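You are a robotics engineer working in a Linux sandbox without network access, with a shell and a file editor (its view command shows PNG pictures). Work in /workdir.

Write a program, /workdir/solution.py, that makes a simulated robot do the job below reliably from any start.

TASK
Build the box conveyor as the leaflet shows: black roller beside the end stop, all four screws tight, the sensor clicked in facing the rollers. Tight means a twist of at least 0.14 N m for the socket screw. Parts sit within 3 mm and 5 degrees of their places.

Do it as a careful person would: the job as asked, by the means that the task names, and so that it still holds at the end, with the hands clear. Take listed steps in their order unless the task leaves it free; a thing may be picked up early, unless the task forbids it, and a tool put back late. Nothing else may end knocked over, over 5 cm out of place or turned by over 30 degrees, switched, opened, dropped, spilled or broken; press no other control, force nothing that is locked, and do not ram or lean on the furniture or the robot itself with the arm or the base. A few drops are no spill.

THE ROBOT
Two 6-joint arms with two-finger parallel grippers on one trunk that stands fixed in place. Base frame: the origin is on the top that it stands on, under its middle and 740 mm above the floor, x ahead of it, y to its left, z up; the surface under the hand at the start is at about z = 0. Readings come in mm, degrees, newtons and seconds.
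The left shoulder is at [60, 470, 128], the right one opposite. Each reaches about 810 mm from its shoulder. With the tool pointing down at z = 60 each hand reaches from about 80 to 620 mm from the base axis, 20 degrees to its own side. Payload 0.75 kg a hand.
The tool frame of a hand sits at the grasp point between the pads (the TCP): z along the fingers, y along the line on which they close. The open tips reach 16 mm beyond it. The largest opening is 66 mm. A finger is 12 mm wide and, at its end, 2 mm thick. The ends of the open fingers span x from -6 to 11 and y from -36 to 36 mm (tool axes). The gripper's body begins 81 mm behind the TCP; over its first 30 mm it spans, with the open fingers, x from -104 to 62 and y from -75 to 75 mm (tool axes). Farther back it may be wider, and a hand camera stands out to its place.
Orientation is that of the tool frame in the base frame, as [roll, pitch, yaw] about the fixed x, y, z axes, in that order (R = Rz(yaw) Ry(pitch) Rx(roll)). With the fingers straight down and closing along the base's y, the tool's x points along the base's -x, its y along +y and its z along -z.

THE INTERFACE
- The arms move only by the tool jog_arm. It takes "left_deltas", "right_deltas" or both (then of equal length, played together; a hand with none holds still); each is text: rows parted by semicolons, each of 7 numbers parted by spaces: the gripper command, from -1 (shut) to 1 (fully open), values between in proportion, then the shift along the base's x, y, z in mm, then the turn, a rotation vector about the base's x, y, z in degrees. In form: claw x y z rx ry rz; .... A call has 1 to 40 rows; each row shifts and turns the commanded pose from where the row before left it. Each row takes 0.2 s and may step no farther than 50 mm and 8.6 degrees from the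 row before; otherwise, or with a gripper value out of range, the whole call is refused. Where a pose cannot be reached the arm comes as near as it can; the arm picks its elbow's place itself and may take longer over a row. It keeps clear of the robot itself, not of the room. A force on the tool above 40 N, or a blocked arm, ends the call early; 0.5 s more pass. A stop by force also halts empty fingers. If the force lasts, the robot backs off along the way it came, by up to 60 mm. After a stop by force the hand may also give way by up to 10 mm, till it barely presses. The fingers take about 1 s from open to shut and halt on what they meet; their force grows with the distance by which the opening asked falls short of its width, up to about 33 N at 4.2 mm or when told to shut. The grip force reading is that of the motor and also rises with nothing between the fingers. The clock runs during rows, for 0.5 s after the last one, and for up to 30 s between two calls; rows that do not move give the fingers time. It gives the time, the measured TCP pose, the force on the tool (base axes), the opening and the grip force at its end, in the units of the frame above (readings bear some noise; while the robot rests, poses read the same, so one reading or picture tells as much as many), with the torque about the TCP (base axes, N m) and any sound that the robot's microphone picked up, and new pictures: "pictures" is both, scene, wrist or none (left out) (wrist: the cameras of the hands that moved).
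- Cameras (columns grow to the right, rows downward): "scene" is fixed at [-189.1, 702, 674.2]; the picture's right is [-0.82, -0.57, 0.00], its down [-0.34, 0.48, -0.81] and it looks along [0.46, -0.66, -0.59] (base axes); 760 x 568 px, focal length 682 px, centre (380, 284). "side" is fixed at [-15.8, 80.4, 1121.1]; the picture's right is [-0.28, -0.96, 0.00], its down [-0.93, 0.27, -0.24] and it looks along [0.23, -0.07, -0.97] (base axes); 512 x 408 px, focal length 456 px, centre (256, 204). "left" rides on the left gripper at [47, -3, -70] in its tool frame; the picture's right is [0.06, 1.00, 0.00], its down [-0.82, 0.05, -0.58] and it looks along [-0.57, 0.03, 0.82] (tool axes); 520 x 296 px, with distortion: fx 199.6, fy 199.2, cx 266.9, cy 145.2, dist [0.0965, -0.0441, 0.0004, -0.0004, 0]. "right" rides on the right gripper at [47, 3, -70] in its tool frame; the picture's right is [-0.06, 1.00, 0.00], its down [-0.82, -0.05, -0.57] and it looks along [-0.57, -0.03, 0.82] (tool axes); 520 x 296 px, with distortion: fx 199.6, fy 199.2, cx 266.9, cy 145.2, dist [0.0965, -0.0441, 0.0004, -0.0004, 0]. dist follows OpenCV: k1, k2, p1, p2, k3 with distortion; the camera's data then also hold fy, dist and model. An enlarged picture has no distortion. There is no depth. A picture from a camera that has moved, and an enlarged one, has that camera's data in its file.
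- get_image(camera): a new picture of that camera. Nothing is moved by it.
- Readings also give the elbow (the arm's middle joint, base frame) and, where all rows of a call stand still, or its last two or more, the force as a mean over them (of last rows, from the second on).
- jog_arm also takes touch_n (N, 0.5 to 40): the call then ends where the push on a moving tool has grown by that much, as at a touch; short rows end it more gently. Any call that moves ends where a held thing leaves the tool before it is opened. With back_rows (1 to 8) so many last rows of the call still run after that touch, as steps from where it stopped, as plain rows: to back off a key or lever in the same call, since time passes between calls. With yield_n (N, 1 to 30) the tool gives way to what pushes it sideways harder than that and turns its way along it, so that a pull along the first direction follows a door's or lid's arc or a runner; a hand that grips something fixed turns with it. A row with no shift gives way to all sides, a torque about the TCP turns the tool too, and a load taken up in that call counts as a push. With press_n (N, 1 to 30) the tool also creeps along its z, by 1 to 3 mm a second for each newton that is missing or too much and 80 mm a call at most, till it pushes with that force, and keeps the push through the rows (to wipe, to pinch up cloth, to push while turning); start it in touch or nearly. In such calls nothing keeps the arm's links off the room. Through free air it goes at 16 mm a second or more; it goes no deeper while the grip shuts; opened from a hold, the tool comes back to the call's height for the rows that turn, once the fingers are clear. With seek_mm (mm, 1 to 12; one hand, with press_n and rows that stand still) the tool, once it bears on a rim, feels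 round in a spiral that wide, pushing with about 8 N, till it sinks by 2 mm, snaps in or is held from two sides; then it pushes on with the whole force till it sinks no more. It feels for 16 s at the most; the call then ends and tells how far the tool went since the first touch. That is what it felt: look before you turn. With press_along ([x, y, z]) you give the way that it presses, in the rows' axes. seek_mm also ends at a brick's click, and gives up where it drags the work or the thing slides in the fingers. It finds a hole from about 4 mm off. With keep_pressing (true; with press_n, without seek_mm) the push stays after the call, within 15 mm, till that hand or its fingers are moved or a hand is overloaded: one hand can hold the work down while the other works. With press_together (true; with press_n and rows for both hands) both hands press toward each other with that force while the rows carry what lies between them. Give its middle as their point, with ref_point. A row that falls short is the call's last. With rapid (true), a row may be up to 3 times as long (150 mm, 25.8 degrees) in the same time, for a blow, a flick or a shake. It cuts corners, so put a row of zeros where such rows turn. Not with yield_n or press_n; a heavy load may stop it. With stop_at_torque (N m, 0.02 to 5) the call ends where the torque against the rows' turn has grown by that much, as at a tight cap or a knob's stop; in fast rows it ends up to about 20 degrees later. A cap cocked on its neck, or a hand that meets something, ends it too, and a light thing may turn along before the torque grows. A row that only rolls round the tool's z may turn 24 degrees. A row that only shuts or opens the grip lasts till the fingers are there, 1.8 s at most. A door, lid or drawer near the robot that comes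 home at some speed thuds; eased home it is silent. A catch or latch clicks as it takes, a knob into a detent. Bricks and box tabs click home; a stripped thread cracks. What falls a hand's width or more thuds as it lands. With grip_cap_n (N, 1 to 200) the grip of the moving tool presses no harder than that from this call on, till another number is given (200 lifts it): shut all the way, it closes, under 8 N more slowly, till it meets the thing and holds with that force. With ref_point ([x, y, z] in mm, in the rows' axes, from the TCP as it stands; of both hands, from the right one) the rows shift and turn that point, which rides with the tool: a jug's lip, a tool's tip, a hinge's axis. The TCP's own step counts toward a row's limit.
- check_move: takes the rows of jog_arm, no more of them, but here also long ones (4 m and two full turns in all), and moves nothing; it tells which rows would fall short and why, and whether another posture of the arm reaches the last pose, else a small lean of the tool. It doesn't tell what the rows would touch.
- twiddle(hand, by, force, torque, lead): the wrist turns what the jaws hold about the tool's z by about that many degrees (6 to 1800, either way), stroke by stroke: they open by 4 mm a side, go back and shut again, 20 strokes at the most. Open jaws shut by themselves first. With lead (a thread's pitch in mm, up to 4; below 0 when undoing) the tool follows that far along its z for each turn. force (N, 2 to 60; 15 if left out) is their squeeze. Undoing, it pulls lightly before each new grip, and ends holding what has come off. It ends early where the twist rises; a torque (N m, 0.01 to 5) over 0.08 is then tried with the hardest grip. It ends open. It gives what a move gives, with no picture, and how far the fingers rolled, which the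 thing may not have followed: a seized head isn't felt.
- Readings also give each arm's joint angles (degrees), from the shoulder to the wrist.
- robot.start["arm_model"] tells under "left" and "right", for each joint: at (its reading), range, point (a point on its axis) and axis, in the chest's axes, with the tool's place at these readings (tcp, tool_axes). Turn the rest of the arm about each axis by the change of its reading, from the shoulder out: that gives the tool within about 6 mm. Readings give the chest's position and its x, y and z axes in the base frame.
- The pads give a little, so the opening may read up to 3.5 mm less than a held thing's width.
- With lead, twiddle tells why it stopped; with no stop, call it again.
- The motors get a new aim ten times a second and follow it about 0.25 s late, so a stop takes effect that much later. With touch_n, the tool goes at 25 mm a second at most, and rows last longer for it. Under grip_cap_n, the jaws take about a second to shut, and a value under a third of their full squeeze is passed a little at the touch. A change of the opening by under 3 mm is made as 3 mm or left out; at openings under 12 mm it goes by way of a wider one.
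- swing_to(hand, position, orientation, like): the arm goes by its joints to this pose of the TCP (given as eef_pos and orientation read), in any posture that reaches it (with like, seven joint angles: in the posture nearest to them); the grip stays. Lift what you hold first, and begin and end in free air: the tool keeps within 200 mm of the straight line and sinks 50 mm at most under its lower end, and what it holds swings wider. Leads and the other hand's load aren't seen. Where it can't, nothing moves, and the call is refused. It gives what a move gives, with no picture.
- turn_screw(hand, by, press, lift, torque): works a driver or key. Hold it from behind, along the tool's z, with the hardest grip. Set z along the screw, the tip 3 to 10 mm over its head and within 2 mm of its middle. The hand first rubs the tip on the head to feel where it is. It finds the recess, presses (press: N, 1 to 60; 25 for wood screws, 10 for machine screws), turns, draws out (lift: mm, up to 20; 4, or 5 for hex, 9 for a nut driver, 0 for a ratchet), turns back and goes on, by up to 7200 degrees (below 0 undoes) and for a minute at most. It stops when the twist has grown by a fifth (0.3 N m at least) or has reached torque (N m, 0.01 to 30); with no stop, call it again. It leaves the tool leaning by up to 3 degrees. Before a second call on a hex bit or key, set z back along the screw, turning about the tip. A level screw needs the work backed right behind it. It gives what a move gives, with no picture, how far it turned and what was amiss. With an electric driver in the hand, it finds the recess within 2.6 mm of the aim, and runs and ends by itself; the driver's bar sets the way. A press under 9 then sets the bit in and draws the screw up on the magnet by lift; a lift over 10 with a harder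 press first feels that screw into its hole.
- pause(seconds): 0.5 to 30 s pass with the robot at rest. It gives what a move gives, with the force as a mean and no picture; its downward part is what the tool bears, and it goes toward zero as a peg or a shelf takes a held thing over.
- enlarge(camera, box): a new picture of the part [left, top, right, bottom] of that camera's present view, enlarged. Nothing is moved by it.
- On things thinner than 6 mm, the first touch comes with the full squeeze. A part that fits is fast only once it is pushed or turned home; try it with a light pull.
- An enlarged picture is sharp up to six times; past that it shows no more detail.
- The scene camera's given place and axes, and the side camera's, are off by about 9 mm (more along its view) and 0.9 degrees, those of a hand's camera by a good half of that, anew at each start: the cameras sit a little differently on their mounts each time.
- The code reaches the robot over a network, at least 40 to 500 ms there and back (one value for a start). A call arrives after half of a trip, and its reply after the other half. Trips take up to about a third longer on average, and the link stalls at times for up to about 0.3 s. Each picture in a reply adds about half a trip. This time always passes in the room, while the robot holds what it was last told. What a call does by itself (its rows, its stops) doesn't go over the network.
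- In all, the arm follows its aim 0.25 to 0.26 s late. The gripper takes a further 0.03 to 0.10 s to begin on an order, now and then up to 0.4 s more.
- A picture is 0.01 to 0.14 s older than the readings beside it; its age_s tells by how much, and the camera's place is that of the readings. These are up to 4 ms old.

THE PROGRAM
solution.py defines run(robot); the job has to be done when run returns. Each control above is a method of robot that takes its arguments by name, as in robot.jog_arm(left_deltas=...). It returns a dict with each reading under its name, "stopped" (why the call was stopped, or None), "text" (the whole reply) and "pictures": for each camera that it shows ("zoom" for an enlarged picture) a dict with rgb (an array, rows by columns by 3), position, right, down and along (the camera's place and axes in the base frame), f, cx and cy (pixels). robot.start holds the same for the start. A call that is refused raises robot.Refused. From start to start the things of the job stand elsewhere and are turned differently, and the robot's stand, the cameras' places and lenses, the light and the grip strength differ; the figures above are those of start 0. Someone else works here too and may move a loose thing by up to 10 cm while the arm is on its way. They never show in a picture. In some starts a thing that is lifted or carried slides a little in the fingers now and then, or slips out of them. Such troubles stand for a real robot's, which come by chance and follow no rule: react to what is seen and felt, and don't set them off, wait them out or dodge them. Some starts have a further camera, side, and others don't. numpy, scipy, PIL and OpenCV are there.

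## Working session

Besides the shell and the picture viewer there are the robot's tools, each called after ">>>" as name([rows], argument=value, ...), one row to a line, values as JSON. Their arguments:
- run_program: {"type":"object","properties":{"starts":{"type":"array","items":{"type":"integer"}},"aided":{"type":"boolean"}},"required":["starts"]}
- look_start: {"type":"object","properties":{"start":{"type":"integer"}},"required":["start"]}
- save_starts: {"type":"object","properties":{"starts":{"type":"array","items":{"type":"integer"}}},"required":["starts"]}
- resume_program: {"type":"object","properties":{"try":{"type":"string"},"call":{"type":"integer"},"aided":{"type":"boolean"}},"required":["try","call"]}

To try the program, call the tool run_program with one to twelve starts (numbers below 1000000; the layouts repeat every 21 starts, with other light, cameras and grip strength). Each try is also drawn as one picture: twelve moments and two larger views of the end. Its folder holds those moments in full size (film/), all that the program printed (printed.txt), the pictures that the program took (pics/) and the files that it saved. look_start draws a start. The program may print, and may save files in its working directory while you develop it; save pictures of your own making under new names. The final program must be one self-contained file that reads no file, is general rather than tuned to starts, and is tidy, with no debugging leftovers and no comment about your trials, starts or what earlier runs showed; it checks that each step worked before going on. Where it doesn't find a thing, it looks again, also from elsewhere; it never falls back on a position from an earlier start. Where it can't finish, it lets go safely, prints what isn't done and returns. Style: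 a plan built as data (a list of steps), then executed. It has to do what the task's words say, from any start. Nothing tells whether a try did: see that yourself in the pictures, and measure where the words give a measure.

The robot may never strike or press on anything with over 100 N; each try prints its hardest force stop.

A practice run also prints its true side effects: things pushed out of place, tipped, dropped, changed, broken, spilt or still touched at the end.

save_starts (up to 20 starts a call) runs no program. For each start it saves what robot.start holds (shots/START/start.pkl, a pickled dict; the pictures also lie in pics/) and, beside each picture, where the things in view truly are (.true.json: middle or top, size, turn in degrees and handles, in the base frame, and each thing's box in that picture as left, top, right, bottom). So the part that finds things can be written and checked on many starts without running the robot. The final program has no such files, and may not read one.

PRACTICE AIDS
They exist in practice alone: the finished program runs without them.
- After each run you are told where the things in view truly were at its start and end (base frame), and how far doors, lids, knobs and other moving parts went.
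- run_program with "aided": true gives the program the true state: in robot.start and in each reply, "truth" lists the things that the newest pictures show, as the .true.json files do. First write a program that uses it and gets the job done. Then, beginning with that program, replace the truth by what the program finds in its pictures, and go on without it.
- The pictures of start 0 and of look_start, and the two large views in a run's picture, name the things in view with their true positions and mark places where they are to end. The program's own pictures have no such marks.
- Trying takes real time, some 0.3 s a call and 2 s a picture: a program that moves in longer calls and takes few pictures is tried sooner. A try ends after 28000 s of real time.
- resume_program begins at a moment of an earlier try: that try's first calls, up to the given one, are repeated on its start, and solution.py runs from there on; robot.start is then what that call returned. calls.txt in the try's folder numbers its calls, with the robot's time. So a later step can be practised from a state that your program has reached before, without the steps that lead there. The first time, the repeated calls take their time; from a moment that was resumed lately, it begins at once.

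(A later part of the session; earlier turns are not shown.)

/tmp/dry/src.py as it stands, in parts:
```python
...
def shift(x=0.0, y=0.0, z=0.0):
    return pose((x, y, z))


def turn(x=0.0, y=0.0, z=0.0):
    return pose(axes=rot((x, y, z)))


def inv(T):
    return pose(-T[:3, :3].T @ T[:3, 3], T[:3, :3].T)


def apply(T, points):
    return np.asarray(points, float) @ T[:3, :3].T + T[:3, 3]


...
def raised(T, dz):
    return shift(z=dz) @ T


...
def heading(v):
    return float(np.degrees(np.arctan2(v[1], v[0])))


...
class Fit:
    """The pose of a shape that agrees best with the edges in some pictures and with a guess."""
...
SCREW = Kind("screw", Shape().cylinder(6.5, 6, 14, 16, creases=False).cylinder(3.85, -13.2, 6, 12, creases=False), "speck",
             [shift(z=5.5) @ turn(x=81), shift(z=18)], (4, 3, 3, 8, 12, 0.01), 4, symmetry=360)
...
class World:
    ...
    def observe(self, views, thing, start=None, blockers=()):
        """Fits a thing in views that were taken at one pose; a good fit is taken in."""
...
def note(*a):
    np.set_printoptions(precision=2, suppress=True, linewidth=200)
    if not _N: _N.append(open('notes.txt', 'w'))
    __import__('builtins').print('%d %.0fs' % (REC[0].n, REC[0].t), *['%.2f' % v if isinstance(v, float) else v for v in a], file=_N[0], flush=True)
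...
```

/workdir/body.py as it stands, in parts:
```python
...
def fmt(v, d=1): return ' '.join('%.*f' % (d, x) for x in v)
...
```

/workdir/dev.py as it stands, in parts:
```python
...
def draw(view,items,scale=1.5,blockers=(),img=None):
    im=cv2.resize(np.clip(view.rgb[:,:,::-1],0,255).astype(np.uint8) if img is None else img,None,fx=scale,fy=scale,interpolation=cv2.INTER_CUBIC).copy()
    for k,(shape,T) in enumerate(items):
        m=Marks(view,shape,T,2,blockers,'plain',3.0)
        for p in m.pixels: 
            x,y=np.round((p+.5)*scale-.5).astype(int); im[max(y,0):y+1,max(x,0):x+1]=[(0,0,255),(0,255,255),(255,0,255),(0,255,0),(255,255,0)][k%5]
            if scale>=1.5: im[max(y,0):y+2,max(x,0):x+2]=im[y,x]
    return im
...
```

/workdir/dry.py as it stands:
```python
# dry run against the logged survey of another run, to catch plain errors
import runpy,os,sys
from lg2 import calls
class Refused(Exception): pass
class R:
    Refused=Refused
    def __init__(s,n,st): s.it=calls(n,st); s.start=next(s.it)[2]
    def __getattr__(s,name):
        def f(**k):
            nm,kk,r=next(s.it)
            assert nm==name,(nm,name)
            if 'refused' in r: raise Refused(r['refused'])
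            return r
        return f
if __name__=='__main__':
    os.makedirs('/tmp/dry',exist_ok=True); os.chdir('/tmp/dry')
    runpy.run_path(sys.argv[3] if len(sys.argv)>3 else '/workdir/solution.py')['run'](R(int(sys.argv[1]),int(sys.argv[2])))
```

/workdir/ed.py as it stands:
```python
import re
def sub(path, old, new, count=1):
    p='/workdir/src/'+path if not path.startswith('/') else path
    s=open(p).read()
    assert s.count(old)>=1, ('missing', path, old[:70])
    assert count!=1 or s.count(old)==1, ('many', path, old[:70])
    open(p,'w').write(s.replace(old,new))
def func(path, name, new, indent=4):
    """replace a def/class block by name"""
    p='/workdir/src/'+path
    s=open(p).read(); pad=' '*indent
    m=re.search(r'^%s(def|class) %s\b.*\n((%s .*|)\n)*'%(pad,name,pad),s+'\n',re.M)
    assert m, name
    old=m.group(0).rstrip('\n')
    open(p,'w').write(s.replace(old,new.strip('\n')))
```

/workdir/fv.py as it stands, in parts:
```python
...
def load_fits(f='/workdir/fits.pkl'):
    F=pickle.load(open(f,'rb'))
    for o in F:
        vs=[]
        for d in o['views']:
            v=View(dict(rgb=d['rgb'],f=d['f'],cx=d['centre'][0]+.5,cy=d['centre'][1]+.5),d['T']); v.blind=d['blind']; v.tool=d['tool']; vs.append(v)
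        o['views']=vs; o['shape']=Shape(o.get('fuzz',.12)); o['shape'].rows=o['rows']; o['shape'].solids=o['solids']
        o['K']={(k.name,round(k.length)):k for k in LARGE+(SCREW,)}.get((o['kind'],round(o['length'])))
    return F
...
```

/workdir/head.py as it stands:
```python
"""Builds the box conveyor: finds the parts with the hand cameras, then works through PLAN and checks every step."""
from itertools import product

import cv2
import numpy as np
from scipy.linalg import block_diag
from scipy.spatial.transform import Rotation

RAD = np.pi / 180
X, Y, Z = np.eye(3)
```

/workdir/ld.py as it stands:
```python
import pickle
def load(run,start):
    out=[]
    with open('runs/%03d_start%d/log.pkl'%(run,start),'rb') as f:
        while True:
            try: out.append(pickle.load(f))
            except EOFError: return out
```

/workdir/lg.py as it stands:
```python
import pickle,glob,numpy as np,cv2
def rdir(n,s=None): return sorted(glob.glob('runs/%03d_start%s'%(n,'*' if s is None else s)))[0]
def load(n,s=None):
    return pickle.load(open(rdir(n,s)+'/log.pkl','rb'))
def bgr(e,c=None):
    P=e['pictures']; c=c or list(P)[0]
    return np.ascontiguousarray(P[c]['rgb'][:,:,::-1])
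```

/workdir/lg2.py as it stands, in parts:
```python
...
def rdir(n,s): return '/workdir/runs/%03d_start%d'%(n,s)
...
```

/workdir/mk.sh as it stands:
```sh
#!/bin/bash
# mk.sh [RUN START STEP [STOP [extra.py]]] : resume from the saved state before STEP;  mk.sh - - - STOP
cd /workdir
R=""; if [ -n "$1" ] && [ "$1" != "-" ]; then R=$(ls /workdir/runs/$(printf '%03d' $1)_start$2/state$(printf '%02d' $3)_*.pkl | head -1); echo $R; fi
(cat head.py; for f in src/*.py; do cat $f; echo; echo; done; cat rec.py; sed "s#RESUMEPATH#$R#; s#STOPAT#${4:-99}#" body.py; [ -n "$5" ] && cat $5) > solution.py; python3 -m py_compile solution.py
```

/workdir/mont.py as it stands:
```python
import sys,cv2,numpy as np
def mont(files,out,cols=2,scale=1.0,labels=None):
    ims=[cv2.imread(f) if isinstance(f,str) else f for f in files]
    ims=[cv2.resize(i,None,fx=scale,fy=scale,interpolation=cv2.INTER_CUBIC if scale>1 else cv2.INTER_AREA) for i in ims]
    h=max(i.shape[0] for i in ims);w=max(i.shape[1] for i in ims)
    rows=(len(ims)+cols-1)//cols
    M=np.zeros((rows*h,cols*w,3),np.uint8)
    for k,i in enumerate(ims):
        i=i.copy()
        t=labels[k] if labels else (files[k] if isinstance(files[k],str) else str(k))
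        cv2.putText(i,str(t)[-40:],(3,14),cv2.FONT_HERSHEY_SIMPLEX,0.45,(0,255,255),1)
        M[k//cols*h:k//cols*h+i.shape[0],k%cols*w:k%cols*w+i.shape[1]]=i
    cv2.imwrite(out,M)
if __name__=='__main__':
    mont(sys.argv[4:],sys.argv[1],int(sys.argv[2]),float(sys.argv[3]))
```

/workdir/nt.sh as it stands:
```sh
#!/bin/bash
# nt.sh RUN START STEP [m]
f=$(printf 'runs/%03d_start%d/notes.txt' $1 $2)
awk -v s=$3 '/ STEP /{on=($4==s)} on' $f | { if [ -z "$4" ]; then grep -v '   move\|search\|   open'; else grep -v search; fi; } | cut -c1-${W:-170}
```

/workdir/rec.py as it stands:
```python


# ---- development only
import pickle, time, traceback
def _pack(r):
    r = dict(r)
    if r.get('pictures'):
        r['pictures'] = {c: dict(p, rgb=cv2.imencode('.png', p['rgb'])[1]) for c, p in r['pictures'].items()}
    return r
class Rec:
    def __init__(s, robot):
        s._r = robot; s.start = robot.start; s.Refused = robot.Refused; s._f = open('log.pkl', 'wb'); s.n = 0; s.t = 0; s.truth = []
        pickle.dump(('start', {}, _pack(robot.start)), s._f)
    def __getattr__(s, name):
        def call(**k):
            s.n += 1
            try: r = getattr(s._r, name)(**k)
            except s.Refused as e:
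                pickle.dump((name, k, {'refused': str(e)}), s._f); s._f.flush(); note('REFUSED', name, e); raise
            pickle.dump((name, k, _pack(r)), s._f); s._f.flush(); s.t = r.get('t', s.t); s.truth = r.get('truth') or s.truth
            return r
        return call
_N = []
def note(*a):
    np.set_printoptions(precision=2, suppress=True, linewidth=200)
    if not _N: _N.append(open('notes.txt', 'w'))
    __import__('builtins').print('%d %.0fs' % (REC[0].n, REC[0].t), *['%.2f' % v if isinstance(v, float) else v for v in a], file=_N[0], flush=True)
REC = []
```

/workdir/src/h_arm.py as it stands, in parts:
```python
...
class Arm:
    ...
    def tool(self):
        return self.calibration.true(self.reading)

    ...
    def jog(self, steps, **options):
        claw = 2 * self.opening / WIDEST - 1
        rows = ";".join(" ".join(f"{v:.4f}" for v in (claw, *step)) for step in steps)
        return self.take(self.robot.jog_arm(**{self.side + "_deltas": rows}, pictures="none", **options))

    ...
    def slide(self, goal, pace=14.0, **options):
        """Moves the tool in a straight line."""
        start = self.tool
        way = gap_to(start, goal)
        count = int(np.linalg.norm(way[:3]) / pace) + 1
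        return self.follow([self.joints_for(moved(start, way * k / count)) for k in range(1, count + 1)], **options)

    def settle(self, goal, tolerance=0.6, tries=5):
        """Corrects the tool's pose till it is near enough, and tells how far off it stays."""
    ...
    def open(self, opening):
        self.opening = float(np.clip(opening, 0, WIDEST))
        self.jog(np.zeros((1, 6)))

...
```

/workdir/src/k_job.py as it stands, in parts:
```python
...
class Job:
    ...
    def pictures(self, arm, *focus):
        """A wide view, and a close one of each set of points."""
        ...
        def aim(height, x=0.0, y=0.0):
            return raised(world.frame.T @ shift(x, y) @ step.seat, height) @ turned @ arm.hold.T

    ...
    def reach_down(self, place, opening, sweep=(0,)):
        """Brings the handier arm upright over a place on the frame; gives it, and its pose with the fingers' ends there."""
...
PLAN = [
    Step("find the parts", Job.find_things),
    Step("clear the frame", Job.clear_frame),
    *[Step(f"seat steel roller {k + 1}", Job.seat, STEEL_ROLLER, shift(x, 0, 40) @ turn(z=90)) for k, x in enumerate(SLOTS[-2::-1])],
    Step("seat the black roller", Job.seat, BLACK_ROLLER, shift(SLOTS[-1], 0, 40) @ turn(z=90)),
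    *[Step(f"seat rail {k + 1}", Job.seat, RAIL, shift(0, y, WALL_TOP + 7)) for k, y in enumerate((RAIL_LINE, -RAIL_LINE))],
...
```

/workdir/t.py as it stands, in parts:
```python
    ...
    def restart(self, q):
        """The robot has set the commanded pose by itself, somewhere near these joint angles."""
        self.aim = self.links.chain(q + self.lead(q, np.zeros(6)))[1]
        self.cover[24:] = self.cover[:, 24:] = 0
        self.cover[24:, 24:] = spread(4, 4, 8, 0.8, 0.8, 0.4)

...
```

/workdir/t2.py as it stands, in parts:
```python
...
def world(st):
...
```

```bash
cd /workdir && cat src/e_belief.py src/g_eye.py rp.py
```

```text
# ---------------------------------------------------------------- what the readings miss


class Belief:
    """One Kalman filter for the errors of both arms and for the poses of all things."""

    def __init__(self):
        self.members, self.cover = [], np.zeros((0, 0))

    def slots(self, member):
        first = sum(m.size for m in self.members[:self.members.index(member)])
        return slice(first, first + member.size)

    def add(self, member, cover):
        self.drop(member)
        self.members.append(member)
        self.cover = block_diag(self.cover, cover)

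    def drop(self, member):
        if member in self.members:
            self.cover = np.delete(np.delete(self.cover, self.slots(member), 0), self.slots(member), 1)
            self.members.remove(member)

    def fade(self, member, keep, noise):
        at = self.slots(member)
        self.cover[at] *= keep[:, None]
        self.cover[:, at] *= keep
        self.cover[at, at] += noise

    def learn(self, H, information, pull):
        """Takes in a measurement of H times the errors, given in information form."""
        soften = np.linalg.inv(4 * np.eye(6) + information @ spread(0.08, 0.08, 0.08, 0.03, 0.03, 0.03))
        information, pull, across = soften @ information, soften @ pull, self.cover @ H.T
        gain = across @ np.linalg.inv(np.eye(6) + information @ H @ across)
        for member in self.members:
            member.adjust(gain[self.slots(member)] @ pull)
        self.cover -= gain @ information @ across.T
        self.cover = (self.cover + self.cover.T) / 2


class Calibration:
    """The errors of one arm: a step at each joint, sag, and a part that holds only near the present pose."""

    NEARBY = np.array([0.4, 0.4, 0.4, 0.12, 0.12, 0.12])
    size = 46

    def __init__(self, links, belief):
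        self.links, self.belief = links, belief
        sigmas = [np.r_[1.5, 1.5, 1.5, 0.5 + 1.8 * axis] for axis in JOINT_AXES]
        belief.add(self, spread(*np.ravel(sigmas), 1, 1, 1, 1, *self.NEARBY))
        self.x, self.last = np.zeros(self.size), np.eye(4)

    def adjust(self, step):
        self.x += step

    def model(self, reading):
        """The true pose of the tool, and how it depends on the errors (in the tool's axes)."""
        frames, tool = self.links.chain(self.links.joints(reading))
        levers = self.links.levers(frames, tool)[1]
        sag = np.r_[0, self.x[36:40] * levers[1:5], 0]
        T, before, bent = np.eye(4), np.eye(4), []
        for j, frame in enumerate(frames):
            T = T @ inv(before) @ frame @ turn(*JOINT_AXES[j] * sag[j]) @ twist(self.x[6 * j:6 * j + 6])
            before = frame
            bent.append(T)
        T = T @ inv(before) @ reading @ twist(self.x[40:])
        steps = [adjoint(inv(T) @ frame) for frame in bent]
        return T, np.hstack(steps + [steps[j][:, 3:] @ JOINT_AXES[j][:, None] * levers[j] for j in range(1, 5)] + [np.eye(6)])

    def true(self, reading):
        return self.model(reading)[0]

    def reading_for(self, goal):
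        reading = goal
        for _ in range(5):
            reading = reading @ inv(self.true(reading)) @ goal
        return reading

    def offsets(self):
        """About how much each joint's true angle exceeds its reading."""
        return (self.x[:36].reshape(6, 6)[:, 3:] * JOINT_AXES).sum(1)

    def travel(self, reading):
        """Forgets the part that holds only near by, as far as the tool has moved on."""
        way = gap_to(self.last, reading)
        keep = np.exp(-np.linalg.norm(way[:3]) / 200 - np.linalg.norm(way[3:]) / 50)
        self.x[40:] *= keep
        self.belief.fade(self, np.r_[np.ones(40), np.full(6, keep)], spread(*np.zeros(40), *self.NEARBY) * (1 - keep ** 2))
        self.last = reading
# ---------------------------------------------------------------- a hand's camera


class Eye:
    """Turns a hand camera's pictures into views whose poses are corrected for the errors of arm and mount."""

    def __init__(self, calibration, mount):
        self.calibration = calibration
        self.nominal = self.mount = mount
        self.gains = np.ones(3)

    def tune(self, pictures, gap):
        """Finds the colour cast, and the camera's true place from where the open fingers appear."""
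        self.gains = white_balance(pictures)
        views = [View(p, self.nominal, self.gains) for p in pictures]
        A = adjoint(self.nominal)
        cover = A @ spread(4, 4, 4, 0.35, 0.35, 0.35) @ A.T
        wide = [v for v in views if v.f < 300]
        for view in wide:
            view.blind[200:] = True
        starts = [self.nominal @ shift(x, y) @ inv(self.nominal) for x, y in ((0, 0), (6, 0), (-6, 0), (0, 6), (0, -6))]
        fits = [Fit(finger_shape(gap), wide, T, 2 * cover, layer="dark", widths=(12, 6, 3, 1.5)) for T in starts]
        fit = Fit(finger_shape(gap), views, np.eye(4), cover, layer="dark", widths=(3, 2, 1.2), start=max(fits, key=lambda f: f.support).T)
        self.mount = inv(fit.T) @ self.nominal
        return fit.share

    def view(self, picture, gap):
        view = View(picture, self.mount, self.gains)
        view.blind = view.silhouette(finger_shape(gap).placed(np.eye(4)), 1.5 + view.f / 150)
        view.eye, view.reading = self, camera_pose(picture) @ inv(self.nominal)
        return self.correct(view)

    def correct(self, view):
        view.tool = self.calibration.true(view.reading)
        view.T = view.tool @ self.mount
        return view


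class Chart:
    """A colour layer of several views, laid out on a level plane; what the solids hide counts as not seen."""

    def __init__(self, views, layer, z, cell, solids=(), box=(20, 680, -720, 720)):
        xs, ys = np.arange(box[0], box[1], cell), np.arange(box[2], box[3], cell)
        self.cell = cell
        self.points = np.stack(np.meshgrid(xs, ys, [z], indexing="ij"), -1)[:, :, 0].astype(float)
        above = [(None, np.maximum(corners, (-np.inf, -np.inf, z))) for _, corners in solids if corners[:, 2].max() > z]
        total, weights = np.zeros(self.points.shape[:2]), np.zeros(self.points.shape[:2])
        for view in views:
            pixels, rays = view.project(self.points), self.points - view.T[:3, 3]
            weight = view.shows(pixels, 1, view.silhouette(above, 2)) * (rays @ view.T[:3, 2] > 20) * (9e4 / (rays ** 2).sum(-1)) ** 2
            total += weight * view.sample(layer, pixels)
            weights += weight
        self.seen = weights > 0.03
        self.values = total / np.maximum(weights, 1e-9) * self.seen

    def largest_patch(self):
        count, labels, stats, _ = cv2.connectedComponentsWithStats(cv2.erode((self.values > 0.5).astype(np.uint8), disc(1)))
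        if count < 2:
            raise Trouble("the table or the leaflet is not in sight")
        return self.points[labels == 1 + stats[1:, cv2.CC_STAT_AREA].argmax()]

    def cells(self, points):
        return np.round((np.asarray(points)[..., 1::-1] - self.points[0, 0, 1::-1]) / self.cell).astype(np.int32)

    def confine(self, outline, solids):
        """Clears the colour outside an outline and under the solids."""
        mask = cv2.fillConvexPoly(np.zeros(self.seen.shape, np.uint8), self.cells(outline), 1)
        for _, corners in solids:
            cv2.fillConvexPoly(mask, cv2.convexHull(self.cells(corners)), 0)
        mask = cv2.erode(mask, disc(8 / self.cell)) > 0
        self.values, self.seen = self.values * mask, self.seen | ~mask
        return self

    def footprint(self, solids, reach):
        size = 2 * reach + 1
        mask = np.zeros((5 * size,) * 2, np.float32)
        for _, corners in solids:
            cv2.fillConvexPoly(mask, cv2.convexHull(np.round(5 * (corners[:, 1::-1] * 0.95 / self.cell + reach) + 2).astype(np.int32)), 1)
        return cv2.resize(mask, (size, size), interpolation=cv2.INTER_AREA)

    def matches(self, kind, rest, least, most):
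        """Poses at which the footprint of a kind is most filled with the colour, and most free of it around."""
        border, reach = disc(max(8, kind.length / 20) / self.cell), int((0.7 * kind.length + 12) / self.cell)
        signed = ((2 * self.values - 1) * self.seen).astype(np.float32)
        best, yaws = np.full(signed.shape, -1.0), np.zeros(signed.shape)
        for yaw in np.arange(0, kind.symmetry, np.clip(900 / kind.length, 3, 15)):
            inside = self.footprint(kind.bulk.placed(turn(z=yaw) @ rest), reach)
            around = cv2.dilate(inside, border) - cv2.dilate(inside, disc(1))
            score = cv2.filter2D(signed, -1, 0.6 * inside / inside.sum() - 0.4 * around / around.sum(), borderType=cv2.BORDER_CONSTANT)
            yaws[score > best] = yaw
            best = np.maximum(best, score)
        found = []
        while len(found) < most and best.max() > least:
            at = np.unravel_index(best.argmax(), best.shape)
            found.append((best[at], shift(*self.points[at][:2]) @ turn(z=yaws[at]) @ rest))
            for point in apply(found[-1][1], kind.spine):
                best[np.linalg.norm(self.points[..., :2] - point[:2], axis=-1) < max(1.3 * kind.radius, 16)] = -1
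        return found
# replay a run with its own source; dump every refine call (inputs and result) at the wanted call numbers
import sys,os,runpy,pickle,numpy as np
from dry import R
from lg2 import rdir
class Done(BaseException): pass
n,st=int(sys.argv[1]),int(sys.argv[2]); want=[tuple(map(int,(a.split('-')*2)[:2])) for a in sys.argv[3:]]
os.makedirs('/tmp/dry%d'%st,exist_ok=True); os.chdir('/tmp/dry%d'%st)
G={'__name__':'sol','__file__':rdir(n,st)+'/src.py'}; exec(compile(open(G['__file__']).read(),'src.py','exec'),G)
f0=G['refine']; out=[]
def refine(kind,views,guess,cover,blockers,start=None,**k):
    f=f0(kind,views,guess,cover,blockers,start,**k); c=G['REC'][0].n
    if c>max(b for a,b in want): raise Done
    if any(a<=c<=b for a,b in want):
        out.append(dict(call=c,kind=kind.name,length=kind.length,fuzz=kind.shape.fuzz,rows=list(kind.shape.rows),solids=list(kind.shape.solids),guess=guess,cover=cover,blockers=blockers,start=start,T=f.T,share=f.share,count=f.count,fill=f.fill,
            views=[dict(rgb=v.rgb,f=v.f,centre=v.centre,T=v.T,blind=v.blind,tool=v.tool) for v in views]))
    return f
G['refine']=refine; G['save_state']=lambda *a:None
try: G['run'](R(n,st))
except Done: pass
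pickle.dump(out,open(os.environ.get('OUT','/workdir/fits.pkl'),'wb')); print([(i,o['call'],o['kind'][:3],round(float(o['share']),2)) for i,o in enumerate(out)])
```

```bash
cd /workdir && cat > st.py <<'E'
from dev import *
import sys, __main__
def state(run,start,step):
    f=sorted(glob.glob('/workdir/runs/%03d_start%d/state%02d_*.pkl'%(run,start,step)))[0]
    class U(pickle.Unpickler):
        def persistent_load(s,n): return globals().get(n)
    return U(open(f,'rb')).load()[1]
if __name__=='__main__':
    job=state(*map(int,sys.argv[1:4]))
    for t in job.world.things: print(t.kind.name, t.T[:3,3], round(heading(t.T[:3,0])))
E
python3 st.py 17 10 13; python3 st.py 17 5 11;  python3 st.py 17 12 12
```

```text
frame [302.09  34.84   0.03] -90
end stop [ 454.09 -239.55   16.  ] 102
sensor [ 353.16 -443.97   10.71] -94
screw holder [ 168.9  -308.59    1.3 ] -64
rail rest [484.32  23.43   1.39] 93
roller rest [278.69 359.33   0.09] 90
roller rest [490.89 366.73   0.3 ] 97
screw [ 167.5  -307.06   15.69] -150
screw [ 184.25 -340.23   16.16] -150
screw [ 284.11 -176.41    5.93] -125
frame [300.48 -17.96  -0.76] -90
end stop [ 291.08 -316.89   16.  ] 2
sensor [ 378.4  -378.35   10.71] 96
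screw holder [ 170.86 -257.55   -0.74] -86
rail rest [487.34 -51.46   1.4 ] 92
roller rest [250.46 298.9   -2.24] 87
screw [ 164.37 -179.24   14.94] -165
screw [ 167.76 -217.61   14.3 ] -150
screw [ 279.22 -411.55    5.93] 2
screw [ 272.37 -507.45    5.93] -90
frame [303.07 -16.01   0.03] -90
end stop [ 411.98 -256.78   16.  ] 146
sensor [ 284.14 -355.4    10.67] -155
screw holder [ 190.52 -342.42   -0.52] -78
rail rest [477.2   33.6   -0.35] 85
roller rest [278.94 283.09  -0.63] 91
roller rest [461.21 331.98  -1.91] 96
screw [ 174.05 -266.54   14.85] 180
screw [ 197.82 -377.52   14.67] 0
screw [ 348.55 -349.98    5.93] -134
```

```bash
cd /workdir && time python3 rp.py 17 10 349 356 363 366 373 378 399 422 && python3 fv.py
```

```text
[(0, 349, 'scr', 0.83), (1, 349, 'scr', 0.88), (2, 349, 'scr', 0.88), (3, 356, 'scr', 0.83), (4, 356, 'scr', 0.84), (5, 356, 'scr', 0.84), (6, 363, 'scr', 0.82), (7, 363, 'fra', 0.77), (8, 366, 'scr', 0.85), (9, 366, 'fra', 0.8), (10, 373, 'scr', 0.64), (11, 373, 'scr', 0.82), (12, 373, 'scr', 0.82), (13, 373, 'scr', 0.54), (14, 373, 'scr', 0.8), (15, 373, 'scr', 0.79), (16, 373, 'scr', 0.54), (17, 373, 'scr', 0.83), (18, 373, 'scr', 0.79), (19, 373, 'scr', 0.83), (20, 373, 'scr', 0.78), (21, 373, 'scr', 0.77), (22, 373, 'scr', 0.78), (23, 373, 'scr', 0.53), (24, 373, 'scr', 0.83), (25, 373, 'scr', 0.54), (26, 373, 'scr', 0.54), (27, 373, 'scr', 0.83), (28, 373, 'scr', 0.54), (29, 373, 'fra', 0.84), (30, 378, 'scr', 0.8), (31, 378, 'scr', 0.41), (32, 399, 'scr', 0.41), (33, 399, 'scr', 0.54), (34, 422, 'scr', 0.49), (35, 422, 'scr', 0.46)]
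real	2m24.112s
user	2m23.733s
sys	0m0.353s
```

```bash
cd /workdir && python3 - <<'E'
from fv import *
F=load_fits()
ims=[];lab=[]
for i in (1,4,6,8,17,30,32,33,34):
    o=F[i]; v=o['views'][-1]
    img=np.clip(255*(np.clip(v.rgb[...,::-1],0,255)/255)**0.7,0,255).astype(np.uint8); img[v.blind]=img[v.blind]//2+(30,0,0)
    ims.append(draw(v,[(o['shape'],o['guess']),(o['shape'],o['T'])],1,o['blockers'],img)); lab.append('%d %.2f'%(i,o['share']))
mont(ims,'v/a.png',3,1,lab)
E
```

```text
(no output)
```

View /workdir/v/a.png

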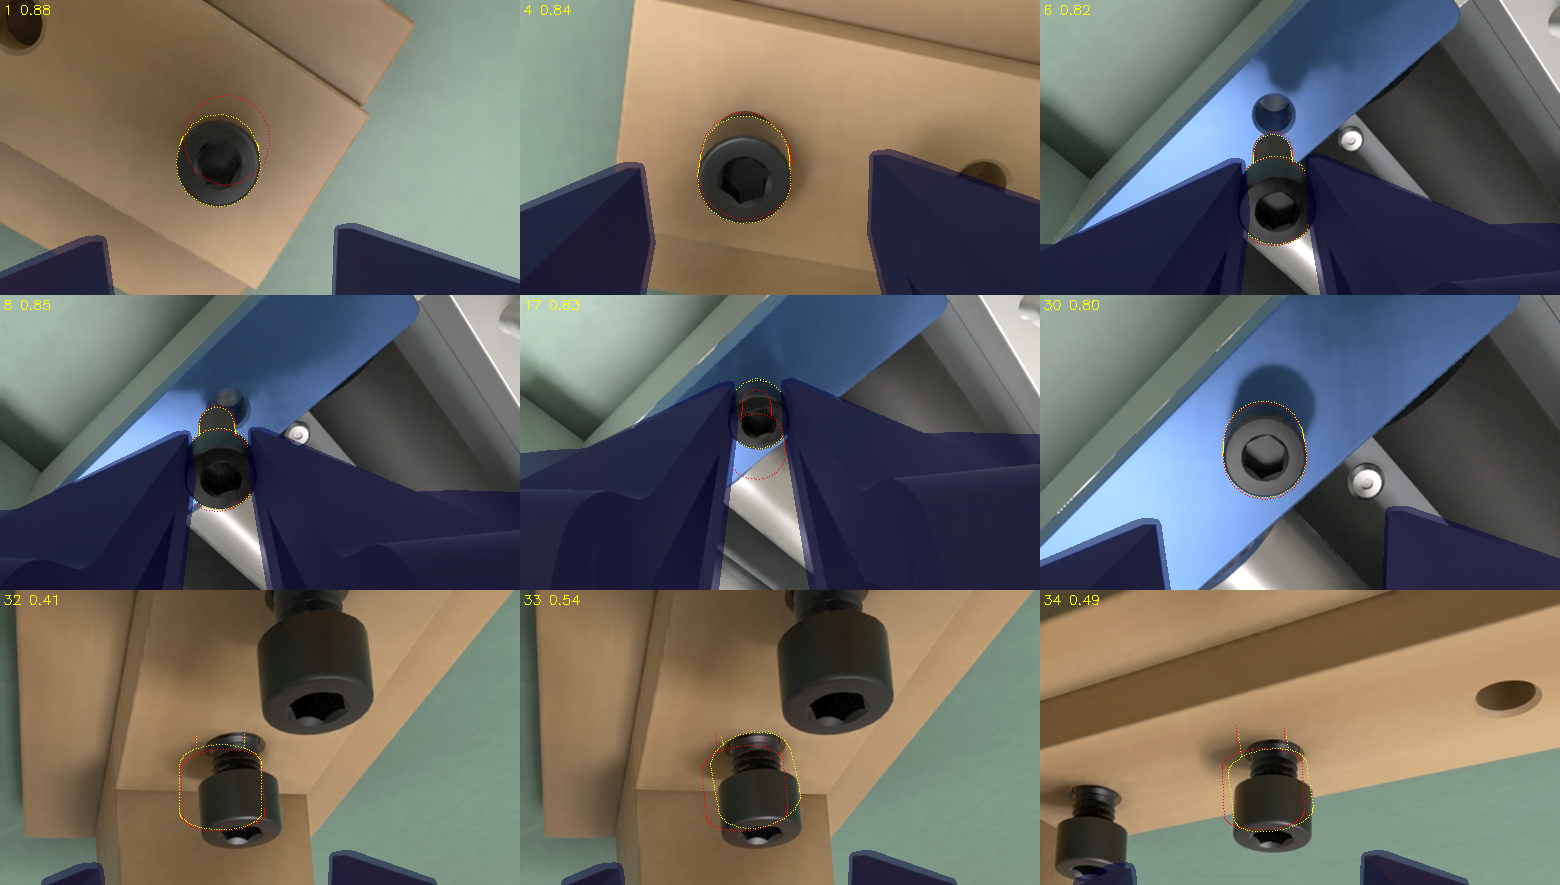

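```bash
cd /workdir && cat dry.py lg2.py; cat > rp.py <<'E'
# replay a run with its own source (from the last saved state before the first wanted call); dump the refine calls at the wanted call numbers
import sys,os,re,glob,pickle,numpy as np
from dry import R
from lg2 import rdir
class Done(BaseException): pass
n,st=int(sys.argv[1]),int(sys.argv[2]); want=[tuple(map(int,(a.split('-')*2)[:2])) for a in sys.argv[3:]]
os.makedirs('/tmp/dry%d'%st,exist_ok=True); os.chdir('/tmp/dry%d'%st)
G={'__name__':'sol','__file__':rdir(n,st)+'/src.py'}; exec(compile(open(G['__file__']).read(),'src.py','exec'),G)
states=[(int(re.findall(r'_(\d+)\.pkl',f)[0]),f) for f in glob.glob(rdir(n,st)+'/state*.pkl') if 'end' not in f]
states=sorted(s for s in states if s[0]<min(a for a,b in want)); robot=R(n,st); base=0
if states: base,G['RESUME']=states[-1]; robot.skip(base)
f0=G['refine']; out=[]; only=os.environ.get('KIND')
def refine(kind,views,guess,cover,blockers,start=None,**k):
    f=f0(kind,views,guess,cover,blockers,start,**k); c=G['REC'][0].n+base
    if c>max(b for a,b in want): raise Done
    if any(a<=c<=b for a,b in want) and (not only or kind.name.startswith(only)) and len(views)<=int(os.environ.get('NV',9)) and (not os.environ.get('ZOOM') or views[-1].f>300):
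        out.append(dict(call=c,kind=kind.name,length=kind.length,fuzz=kind.shape.fuzz,rows=list(kind.shape.rows),solids=list(kind.shape.solids),guess=guess,cover=cover,blockers=blockers,start=start,T=f.T,share=f.share,count=f.count,fill=f.fill,truth=G['REC'][0].truth,
            views=[dict(rgb=v.rgb.astype(np.float16),f=v.f,centre=v.centre,T=v.T,blind=v.blind,tool=v.tool) for v in views]))
    return f
G['refine']=refine; G['save_state']=lambda *a:None
try: G['run'](robot)
except Done: pass
pickle.dump(out,open(os.environ.get('OUT','/workdir/fits.pkl'),'wb')); print([(i,o['call'],o['kind'][:3],round(float(o['share']),2)) for i,o in enumerate(out)][:60])
E
```

```text
# dry run against the logged survey of another run, to catch plain errors
import runpy,os,sys
from lg2 import calls
class Refused(Exception): pass
class R:
    Refused=Refused
    def __init__(s,n,st): s.it=calls(n,st); s.start=next(s.it)[2]
    def __getattr__(s,name):
        def f(**k):
            nm,kk,r=next(s.it)
            assert nm==name,(nm,name)
            if 'refused' in r: raise Refused(r['refused'])
            return r
        return f
if __name__=='__main__':
    os.makedirs('/tmp/dry',exist_ok=True); os.chdir('/tmp/dry')
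    runpy.run_path(sys.argv[3] if len(sys.argv)>3 else '/workdir/solution.py')['run'](R(int(sys.argv[1]),int(sys.argv[2])))
import pickle,glob,cv2
def rdir(n,s): return '/workdir/runs/%03d_start%d'%(n,s)
def _un(r):
    if r.get('pictures'): r['pictures']={c:dict(p,rgb=cv2.imdecode(p['rgb'],cv2.IMREAD_UNCHANGED)) for c,p in r['pictures'].items()}
    return r
def calls(n,s,unpack=True):
    f=open(rdir(n,s)+'/log.pkl','rb')
    while True:
        try: name,k,r=pickle.load(f)
        except EOFError: return
        yield name,k,(_un(r) if unpack else r)
```

```bash
cd /workdir && python3 - <<'E'
from ed import *
sub('/workdir/dry.py',"    def __getattr__(s,name):","    def skip(s,n):\n        for _ in range(n): next(s.it)\n    def __getattr__(s,name):")
sub('/workdir/fv.py',"dict(rgb=d['rgb'],","dict(rgb=d['rgb'].astype(np.float32),")
E
(time KIND=screw ZOOM=1 OUT=/tmp/s10.pkl python3 rp.py 17 10 396-620) 2>&1 | tail -5 | cut -c1-1200 & (time KIND=screw ZOOM=1 OUT=/tmp/s5.pkl python3 rp.py 17 5 375-438) 2>&1 | tail -5 | cut -c1-1200; wait; W=170 ./nt.sh 17 5 11 m | head -60
```

```text
[]

real	0m3.072s
user	0m2.770s
sys	0m0.226s
[]

real	0m3.081s
user	0m2.853s
sys	0m0.178s
362 564s STEP 11 set screw 1
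362 564s  plan right screw 164.4 -179.2 14.9 cost 2 tilt 4 hold 2 0 23 -0 -180 -0 open 28 spot False
363 567s    open r 28 gap 27.6
364 571s    move r tool 169.6 -175.5 82.6 miss -0.4 0.4 -0.0 F 1 3 7 
366 571s   confirm True screw 165.6 -178.5 14.5 err -2.4 -2.5 -3.5 fits scr:0.82/90/1.0
367 574s    move r tool 169.2 -177.3 61.9 miss 1.0 0.5 1.9 F 6 13 -1 
369 574s   confirm True screw 165.8 -178.3 14.7 err -2.2 -2.3 -3.3 fits scr:0.82/108/1.0
370 576s    move r tool 168.0 -177.2 45.3 miss -0.1 0.2 -0.4 F 2 2 7 
371 577s    move r tool 168.7 -176.7 37.2 miss 0.7 0.8 -0.5 F 1 3 7 
372 578s    open r 0 gap 12.0
373 580s    move r tool 169.4 -177.3 81.2 miss 0.7 -0.4 -0.2 F -0 -1 -10 
374 586s    move r seat 0.8 1.0 37.1 ends -0.0 -0.0 -0.0 miss 0.8 -0.7 1.0 F 2 2 6 
376 586s   measure True seat -0.2 1.5 36.8 ends 0.3 0.2 -0.0 hold 2.9 -1.1 22.6 -0.0 178.2 1.2 err -3.6 -1.8 -1.2 0.81/79 fra:0.79/681/1.0
377 588s    move r seat 0.2 1.1 17.9 ends 0.0 0.0 -0.0 miss 1.2 -0.2 -0.1 F 3 3 6 
379 588s   measure True seat 0.5 1.4 17.8 ends -0.4 -0.4 -0.0 hold 3.5 -1.1 22.5 -0.2 -178.2 -0.5 err -2.6 -2.5 -2.2 0.82/77 fra:0.80/579/1.0
380 590s    move r seat -0.5 0.8 17.5 ends -0.0 -0.1 -0.0 miss 0.5 0.5 0.4 F 14 15 1 
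381 591s    move r seat -0.1 0.7 17.5 ends 0.0 0.0 -0.0 miss 0.7 0.0 0.6 F 14 14 1 
382 592s    move r seat -0.3 -0.6 14.6 ends -0.0 -0.0 -0.0 miss -0.7 0.4 -1.4 F 1 -0 4 
383 594s    move r seat -0.3 0.2 6.7 ends -0.0 -0.0 -0.0 miss 0.1 0.4 -0.3 F 2 3 6 
384 595s    move r seat -0.4 0.3 -2.4 ends -0.0 -0.0 -0.0 miss 0.2 0.5 1.6 F 7 8 16 
386 595s   measure True seat 0.7 0.7 0.5 ends -0.1 0.1 -0.0 hold 4.4 -0.6 19.6 -0.4 -178.5 0.9 err -2.3 -3.7 0.5 0.66/64 fra:0.81/530/1.0
387 598s    open r 28 gap 27.5
388 599s    move r tool 367.5 -141.3 103.8 miss 0.8 0.7 1.2 F -2 -1 -8 
389 600s    move r tool 368.1 -141.7 126.2 miss 0.1 -0.1 -0.1 F -2 -1 -10 
391 600s    home 0.84 96 -0.1 0.2 -0.1 0.0 -0.0 0.0 score 28 -28
391 600s   confirm False screw 369.7 -143.7 63.5 err -2.3 -3.7 0.5 fits scr:0.85/96/0.3
391 600s !! set screw 1: the screw is not where it was
392 602s    open r 66.00 gap 65.9
393 610s    move r tool 353.7 -147.8 217.3 miss 0.6 0.1 2.3 F 0 -1 -8 
395 617s    move r tool 348.6 -118.2 214.4 miss 0.3 0.8 -0.6 F -15 -20 -12 
397 624s    move r tool 336.3 -144.1 235.7 miss 0.4 0.1 0.7 F 14 15 9 
398 624s  plan right screw 167.8 -217.6 14.3 cost 2 tilt 5 hold 2 0 23 -0 -180 -0 open 28 spot False
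399 630s    open r 28 gap 27.8
400 633s    move r tool 169.6 -210.1 82.9 miss 0.8 0.1 0.9 F 2 2 7 
402 633s   confirm True screw 168.3 -216.4 14.3 err -1.7 -2.4 -3.7 fits scr:0.86/90/1.0
403 636s    move r tool 169.8 -213.6 60.5 miss 1.0 0.0 0.8 F 6 12 -0 
405 636s   confirm True screw 168.2 -216.3 15.0 err -1.8 -2.3 -3.0 fits scr:0.85/109/0.8
406 638s    move r tool 169.2 -213.9 45.3 miss 0.5 -0.1 -0.7 F 2 3 7 
407 639s    move r tool 169.1 -214.0 38.4 miss 0.4 -0.1 0.4 F 2 2 7 
408 640s    open r 0 gap 11.8
409 642s    move r tool 168.5 -212.9 82.2 miss -0.2 0.7 -0.1 F -0 -0 -11 
410 647s    move r seat -0.7 0.7 35.7 ends 0.0 0.0 -0.0 miss 0.7 0.7 -0.2 F 2 3 7 
412 647s   measure True seat -1.2 1.2 35.7 ends -0.0 0.3 -0.0 hold 2.6 -0.5 22.8 0.3 178.9 -1.6 err -2.9 -1.8 -1.3 0.82/77 fra:0.77/680/1.0
413 649s    move r seat -0.5 -0.1 25.0 ends 0.2 -0.1 -0.0 miss -0.2 0.2 7.2 F 11 11 6 
415 649s   measure True seat -0.9 -0.1 25.2 ends 0.1 -0.1 -0.0 hold 2.3 -1.1 22.5 0.6 179.4 -1.7 err -3.1 -2.2 -1.8 0.83/77 fra:0.77/623/1.0
416 651s    move r seat -0.6 -0.1 24.8 ends 0.1 -0.1 -0.0 miss -0.4 0.4 7.9 F -3 -1 15 
417 652s    move r seat -0.7 0.5 23.3 ends 0.1 -0.1 -0.0 miss 0.2 0.5 6.4 F 0 1 16 
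418 653s    move r seat -0.6 0.5 21.3 ends 0.1 -0.1 -0.0 miss 0.3 0.4 5.4 F -6 -4 14 
419 655s    move r seat -1.6 0.9 16.8 ends 0.1 -0.1 -0.0 miss 0.6 1.3 9.9 F 1 2 22 
420 659s    move r seat -1.4 1.0 15.7 ends 0.2 -0.1 -0.0 miss 0.7 1.0 8.8 F -11 -13 10 
421 664s    move r seat -1.1 0.9 14.6 ends 0.1 -0.1 -0.0 miss 0.7 0.8 7.7 F -13 -14 8 
422 665s    move r seat -0.4 0.6 22.2 ends -0.0 -0.0 -0.0 miss 0.5 0.4 -1.8 F -1 -2 -9 
423 673s    move r seat -1.8 0.7 37.5 ends 0.0 -0.0 -0.0 miss 0.6 1.7 1.5 F 2 3 -6 
425 673s   measure True seat -2.6 1.4 44.2 ends 0.6 0.1 -0.0 hold 3.1 -0.5 15.6 0.1 -177.4 0.1 err -2.7 -2.4 -0.8 0.75/93 fra:0.82/419/1.0
426 676s    move r seat -1.7 0.5 22.6 ends 0.0 -0.0 -0.0 miss 0.3 1.7 4.6 F -0 -1 12 
428 676s   measure True seat -0.7 0.2 22.8 ends -0.2 -0.0 -0.0 hold 2.3 -0.6 15.5 0.1 -178.6 0.5 err -2.8 -3.4 -1.2 0.80/83 fra:0.82/381/1.0
429 678s    move r seat -0.6 0.2 22.9 ends 0.1 -0.1 -0.0 miss -0.1 0.5 5.9 F 9 11 8 
430 679s    move r seat -0.7 0.1 22.4 ends 0.1 -0.0 -0.0 miss -0.0 0.5 5.6 F -9 -9 13 
431 681s    move r seat -0.9 -0.1 21.5 ends 0.1 -0.1 -0.0 miss -0.3 0.8 5.6 F -11 -13 12 
432 682s    move r seat -1.9 0.2 19.2 ends 0.1 -0.1 -0.0 miss 0.0 1.8 12.3 F 0 2 30 
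```

```bash
cd /workdir && python3 - <<'E'
from ed import *
sub('/workdir/dry.py',"        for _ in range(n): next(s.it)\n","        for _ in range(n): s.start=dict(s.start,**{k:v for k,v in next(s.it)[2].items() if k!='pictures'})\n")
E
(time KIND=screw ZOOM=1 OUT=/tmp/s10.pkl python3 rp.py 17 10 396-620) 2>&1 | tail -5 | cut -c1-700 & (time KIND=screw ZOOM=1 OUT=/tmp/s5.pkl python3 rp.py 17 5 363-438) 2>&1 | tail -5 | cut -c1-700; wait
```

```text
[(0, 366, 'scr', 0.83), (1, 366, 'scr', 0.83), (2, 366, 'scr', 0.82), (3, 369, 'scr', 0.82), (4, 369, 'scr', 0.82), (5, 369, 'scr', 0.82), (6, 376, 'scr', 0.81), (7, 379, 'scr', 0.82), (8, 386, 'scr', 0.66), (9, 386, 'scr', 0.67), (10, 386, 'scr', 0.77), (11, 386, 'scr', 0.64), (12, 386, 'scr', 0.77), (13, 386, 'scr', 0.77), (14, 386, 'scr', 0.58), (15, 386, 'scr', 0.77), (16, 386, 'scr', 0.77), (17, 386, 'scr', 0.78), (18, 386, 'scr', 0.78), (19, 386, 'scr', 0.78), (20, 386, 'scr', 0.78), (21, 386, 'scr', 0.65), (22, 386, 'scr', 0.72), (23, 386, 'scr', 0.66), (24, 386, 'scr', 0.58), (25, 386, 'scr', 0.77), (26, 386, 'scr', 0.6), (27, 391, 'scr', 0.84), (28, 391, 'scr', 0.35), (29, 391, 'scr

real	0m19.139s
user	0m18.218s
sys	0m0.665s
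[(0, 399, 'scr', 0.41), (1, 399, 'scr', 0.54), (2, 412, 'scr', 0.25), (3, 412, 'scr', 0.3), (4, 422, 'scr', 0.49), (5, 422, 'scr', 0.46), (6, 434, 'scr', 0.48), (7, 434, 'scr', 0.47), (8, 450, 'scr', 0.57), (9, 450, 'scr', 0.57), (10, 461, 'scr', 0.54), (11, 461, 'scr', 0.56), (12, 472, 'scr', 0.56), (13, 472, 'scr', 0.55), (14, 483, 'scr', 0.5), (15, 483, 'scr', 0.47), (16, 493, 'scr', 0.55), (17, 493, 'scr', 0.54), (18, 503, 'scr', 0.53), (19, 503, 'scr', 0.47), (20, 515, 'scr', 0.53), (21, 515, 'scr', 0.53), (22, 527, 'scr', 0.56), (23, 527, 'scr', 0.56), (24, 541, 'scr', 0.57), (25, 541, 'scr', 0.57), (26, 551, 'scr', 0.52), (27, 551, 'scr', 0.4), (28, 565, 'scr', 0.61), (29, 565, 'scr',

real	2m41.479s
user	2m38.604s
sys	0m1.417s
```

```bash
cd /workdir && cat > t5.py <<'E'
from fv import *
F=load_fits('/tmp/s10.pkl')[::2]+load_fits('/tmp/s5.pkl')[:8:3]
def fine(o,T): return Fit(SCREW.shape,o['views'],o['guess'],o['cover'],o['blockers'],'plain',(2.5,1.5,1.0),T)
def coarse(o,layer,widths,views=None): return Fit(SCREW.shape,views or o['views'],o['guess'],o['cover'],o['blockers'],layer,widths).T
for o in F:
    t=min([np.array(t['centre']) for t in o['truth'] if t['name']=='socket screw'],key=lambda c:np.linalg.norm(c-o['guess'][:3,3]))
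    r=[fine(o,coarse(o,l,w)) for l,w in (('speck',(7,4,2.5)),('speck',(20,12,7,4)),('dark',(7,4)),('dark',(20,12,7,4)),('plain',(20,12,7,4)),('black',(20,12,7,4)))]
    b=max(r,key=lambda f:f.score)
    print(o['call'],'%.2f |'%o['share'],*['%.2f'%f.share for f in r],o['guess'][:3,3]-t,b.T[:3,3]-t,'%.1f'%np.degrees(np.arccos(b.T[2,2])))
E
python3 t5.py
```

```text
399 0.41 | 0.54 0.52 0.44 0.73 0.86 0.47 [-1.75  0.77 -1.84] [ 2.85 -0.91 -0.23] 0.4
412 0.25 | 0.26 0.35 0.26 0.39 0.40 0.40 [-0.85 -9.41  8.34] [ 4.71 -9.29  4.89] 43.1
422 0.49 | 0.51 0.50 0.44 0.86 0.87 0.49 [-1.5  -0.06 -2.31] [ 4.74  2.12 -0.8 ] 0.3
434 0.48 | 0.46 0.53 0.48 0.79 0.73 0.46 [-1.27 -0.22 -2.88] [ 4.91  1.43 -1.05] 4.1
450 0.57 | 0.56 0.56 0.55 0.85 0.85 0.52 [-2.68 -0.59 -2.95] [ 2.89 -1.41 -1.33] 0.2
461 0.54 | 0.54 0.53 0.85 0.85 0.85 0.43 [-2.31  0.41 -1.68] [ 2.67 -0.88 -1.3 ] 0.2
472 0.56 | 0.85 0.55 0.84 0.84 0.84 0.47 [-1.46  0.66 -1.58] [ 2.84 -1.03 -1.55] 0.6
483 0.50 | 0.45 0.50 0.48 0.87 0.74 0.51 [-1.12  0.04 -2.93] [ 3.74  1.54 -1.4 ] 0.2
493 0.55 | 0.54 0.54 0.74 0.85 0.85 0.53 [-1.8   0.8  -1.79] [ 3.17 -0.52 -1.49] 0.2
503 0.53 | 0.85 0.53 0.85 0.85 0.85 0.49 [-1.56  0.86 -1.61] [ 2.78 -0.34 -1.74] 0.6
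515 0.53 | 0.53 0.53 0.47 0.86 0.86 0.55 [-1.7   0.15 -2.66] [ 3.15  0.36 -0.96] 0.9
527 0.56 | 0.85 0.57 0.85 0.84 0.85 0.44 [-1.49 -0.6  -1.01] [ 2.47 -0.7  -1.22] 0.7
541 0.57 | 0.55 0.55 0.43 0.85 0.85 0.85 [-1.27  0.79 -3.43] [ 3.49 -0.12 -1.71] 0.4
551 0.52 | 0.83 0.46 0.82 0.82 0.83 0.47 [-1.03  0.91 -1.33] [ 2.37 -0.52 -1.57] 0.9
565 0.61 | 0.45 0.54 0.87 0.87 0.74 0.43 [-0.58  1.1  -1.99] [ 4.78  1.96 -1.73] 0.4
565 0.64 | 0.43 0.52 0.87 0.87 0.72 0.44 [-0.58  1.1  -1.99] [ 5.54  1.8  -2.03] 0.5
570 0.84 | 0.50 0.49 0.45 0.49 0.49 0.47 [ 3.76  1.95 -0.41] [ 1.88  0.79 -0.04] 14.7
575 0.49 | 0.49 0.49 0.87 0.87 0.87 0.48 [-1.74  0.15 -1.89] [ 3.44  0.96 -1.92] 0.2
589 0.55 | 0.86 0.53 0.86 0.86 0.86 0.45 [-1.27  0.98 -2.15] [ 2.86 -0.11 -2.3 ] 0.4
599 0.26 | 0.25 0.33 0.28 0.36 0.35 0.21 [  7.53 -13.77  13.55] [14.02 -8.57 12.82] 32.7
613 0.85 | 0.87 0.52 0.87 0.87 0.87 0.52 [-0.57  1.1  -1.89] [ 2.96  3.07 -2.62] 0.3
613 0.87 | 0.87 0.44 0.87 0.87 0.87 0.46 [-0.57  1.1  -1.89] [ 3.53  3.14 -2.79] 0.3
616 0.87 | 0.87 0.49 0.86 0.71 0.71 0.49 [ 2.13  3.18 -2.19] [ 2.97  3.05 -1.85] 0.6
366 0.83 | 0.83 0.83 0.83 0.83 0.83 0.83 [-3.63 -3.24 -3.06] [-2.36 -2.57 -4.18] 1.1
369 0.82 | 0.82 0.82 0.82 0.82 0.82 0.82 [-2.41 -2.54 -3.45] [-2.29 -2.26 -3.24] 1.2
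376 0.81 | 0.81 0.52 0.81 0.51 0.56 0.81 [-4.16 -2.82 -0.9 ] [-3.56 -1.91 -1.8 ] 1.8
```

```bash
cd /workdir && python3 - <<'E'
from ld import load
import glob,re
for d in sorted(glob.glob('runs/01[2-7]_start*')):
    n,s=map(int,re.findall(r'(\d+)_start(\d+)',d)[0])
    try: log=load(n,s)
    except Exception as e: continue
    print(d,[max(r.get(h+'_grip_force',0) for _,_,r in log) for h in ('left','right')])
E
cat > exp3.py <<'E'
def roll(arm, degrees, pace=20, **options):
    count = int(np.ceil(abs(degrees) / pace)); axis = arm.drive.aim[:3, 2]
    reply = arm.jog([np.r_[0, 0, 0, axis * degrees / count]] * count, **options)
    if reply["stopped"]: arm.drive.restart(arm.q); note(reply['stopped'][:60])
    else: arm.drive.aim = arm.drive.aim @ turn(z=degrees)
    return reply
def tighten(self, step):
    frame = self.world.frame
    arm, T = self.reach_down(apply(step.seat, 6 * Z), 24, (-50, 0, 50))
    T = T @ turn(z=-150 - arm.q[5])
    roll(arm, -150 - arm.q[5])
    def yaw(r):
        return min([t for t in r['truth'] if 'screw' in t['name'] and 'holder' not in t['name']], key=lambda t: np.linalg.norm(np.array(t['centre']) - arm.tool[:3, 3]))['yaw']
    def off():
        return fmt(apply(inv(arm.tool), (frame.T @ step.seat)[:3, 3] + 6 * Z) - 16 * Z)
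    def tz(r): return '%.2f' % (np.array(r[arm.side + '_wrist_torque']) @ arm.reading[:3, 2])
    def place(G, dz):
        arm.open(20)
        arm.slide(raised(frame.T @ G, 12)); self.world.observe(self.pictures(arm), frame); arm.settle(raised(frame.T @ G, 6), 0.6, 3)
        arm.slide(raised(frame.T @ G, dz), pace=4, free=dz > 0.5)
        if dz > 0.5: arm.settle(raised(frame.T @ G, dz), 0.5, 2)
        arm.open(0)
    out = 5
    arm.slide(raised(frame.T @ T, out + 12))
    self.world.observe(self.pictures(arm), frame)
    for stroke in range(5):
        arm.slide(raised(frame.T @ T, out + 1), pace=5)
        arm.open(0)
        roll(arm, 300 if stroke < 4 else 225)
        arm.open(24)
        roll(arm, -300 if stroke < 4 else -225); out -= 1.04
    T = T @ turn(z=100)
    for dx in (0, 2.5):
        for dz in (-3, -1, 0.6, 2):
            for phase in (0, 20, 40):
                G = T @ turn(z=phase) @ shift(-dx)
                place(G, dz); a = off(); gap = arm.gap; log = []
                for k in range(3):
                    r = roll(arm, 30, 3); log += [yaw(r), tz(r)]
                    if r['stopped']: break
                b = off()
                place(T, 0.6)
                r = roll(arm, -((-125 - log[-2]) % 360), 4)
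                note('dx', dx, 'dz', dz, 'ph', phase, '|', a, 'gap', gap, '|', *log, '|', b, '| undone', yaw(r))
    arm.open(24)
    arm.slide(raised(arm.tool, 22))
    return True
for s in PLAN:
    if 'tighten' in s.name: s.action = tighten
Job.do = lambda self, step: step.action(self, step)
E
./mk.sh 17 10 12 13 exp3.py
```

```text
runs/012_start0 [0.3, 0.2]
runs/013_start0 [0.3, 0.2]
runs/013_start5 [0.2, 0.2]
runs/014_start5 [0.1, 0.1]
runs/015_start5 [33.6, 33.7]
runs/016_start10 [32.7, 32.3]
runs/016_start12 [33.6, 33.7]
runs/016_start5 [33.6, 33.5]
runs/017_start10 [32.6, 32.4]
runs/017_start12 [33.8, 33.5]
runs/017_start5 [33.4, 33.8]
/workdir/runs/017_start10/state12_378.pkl
```

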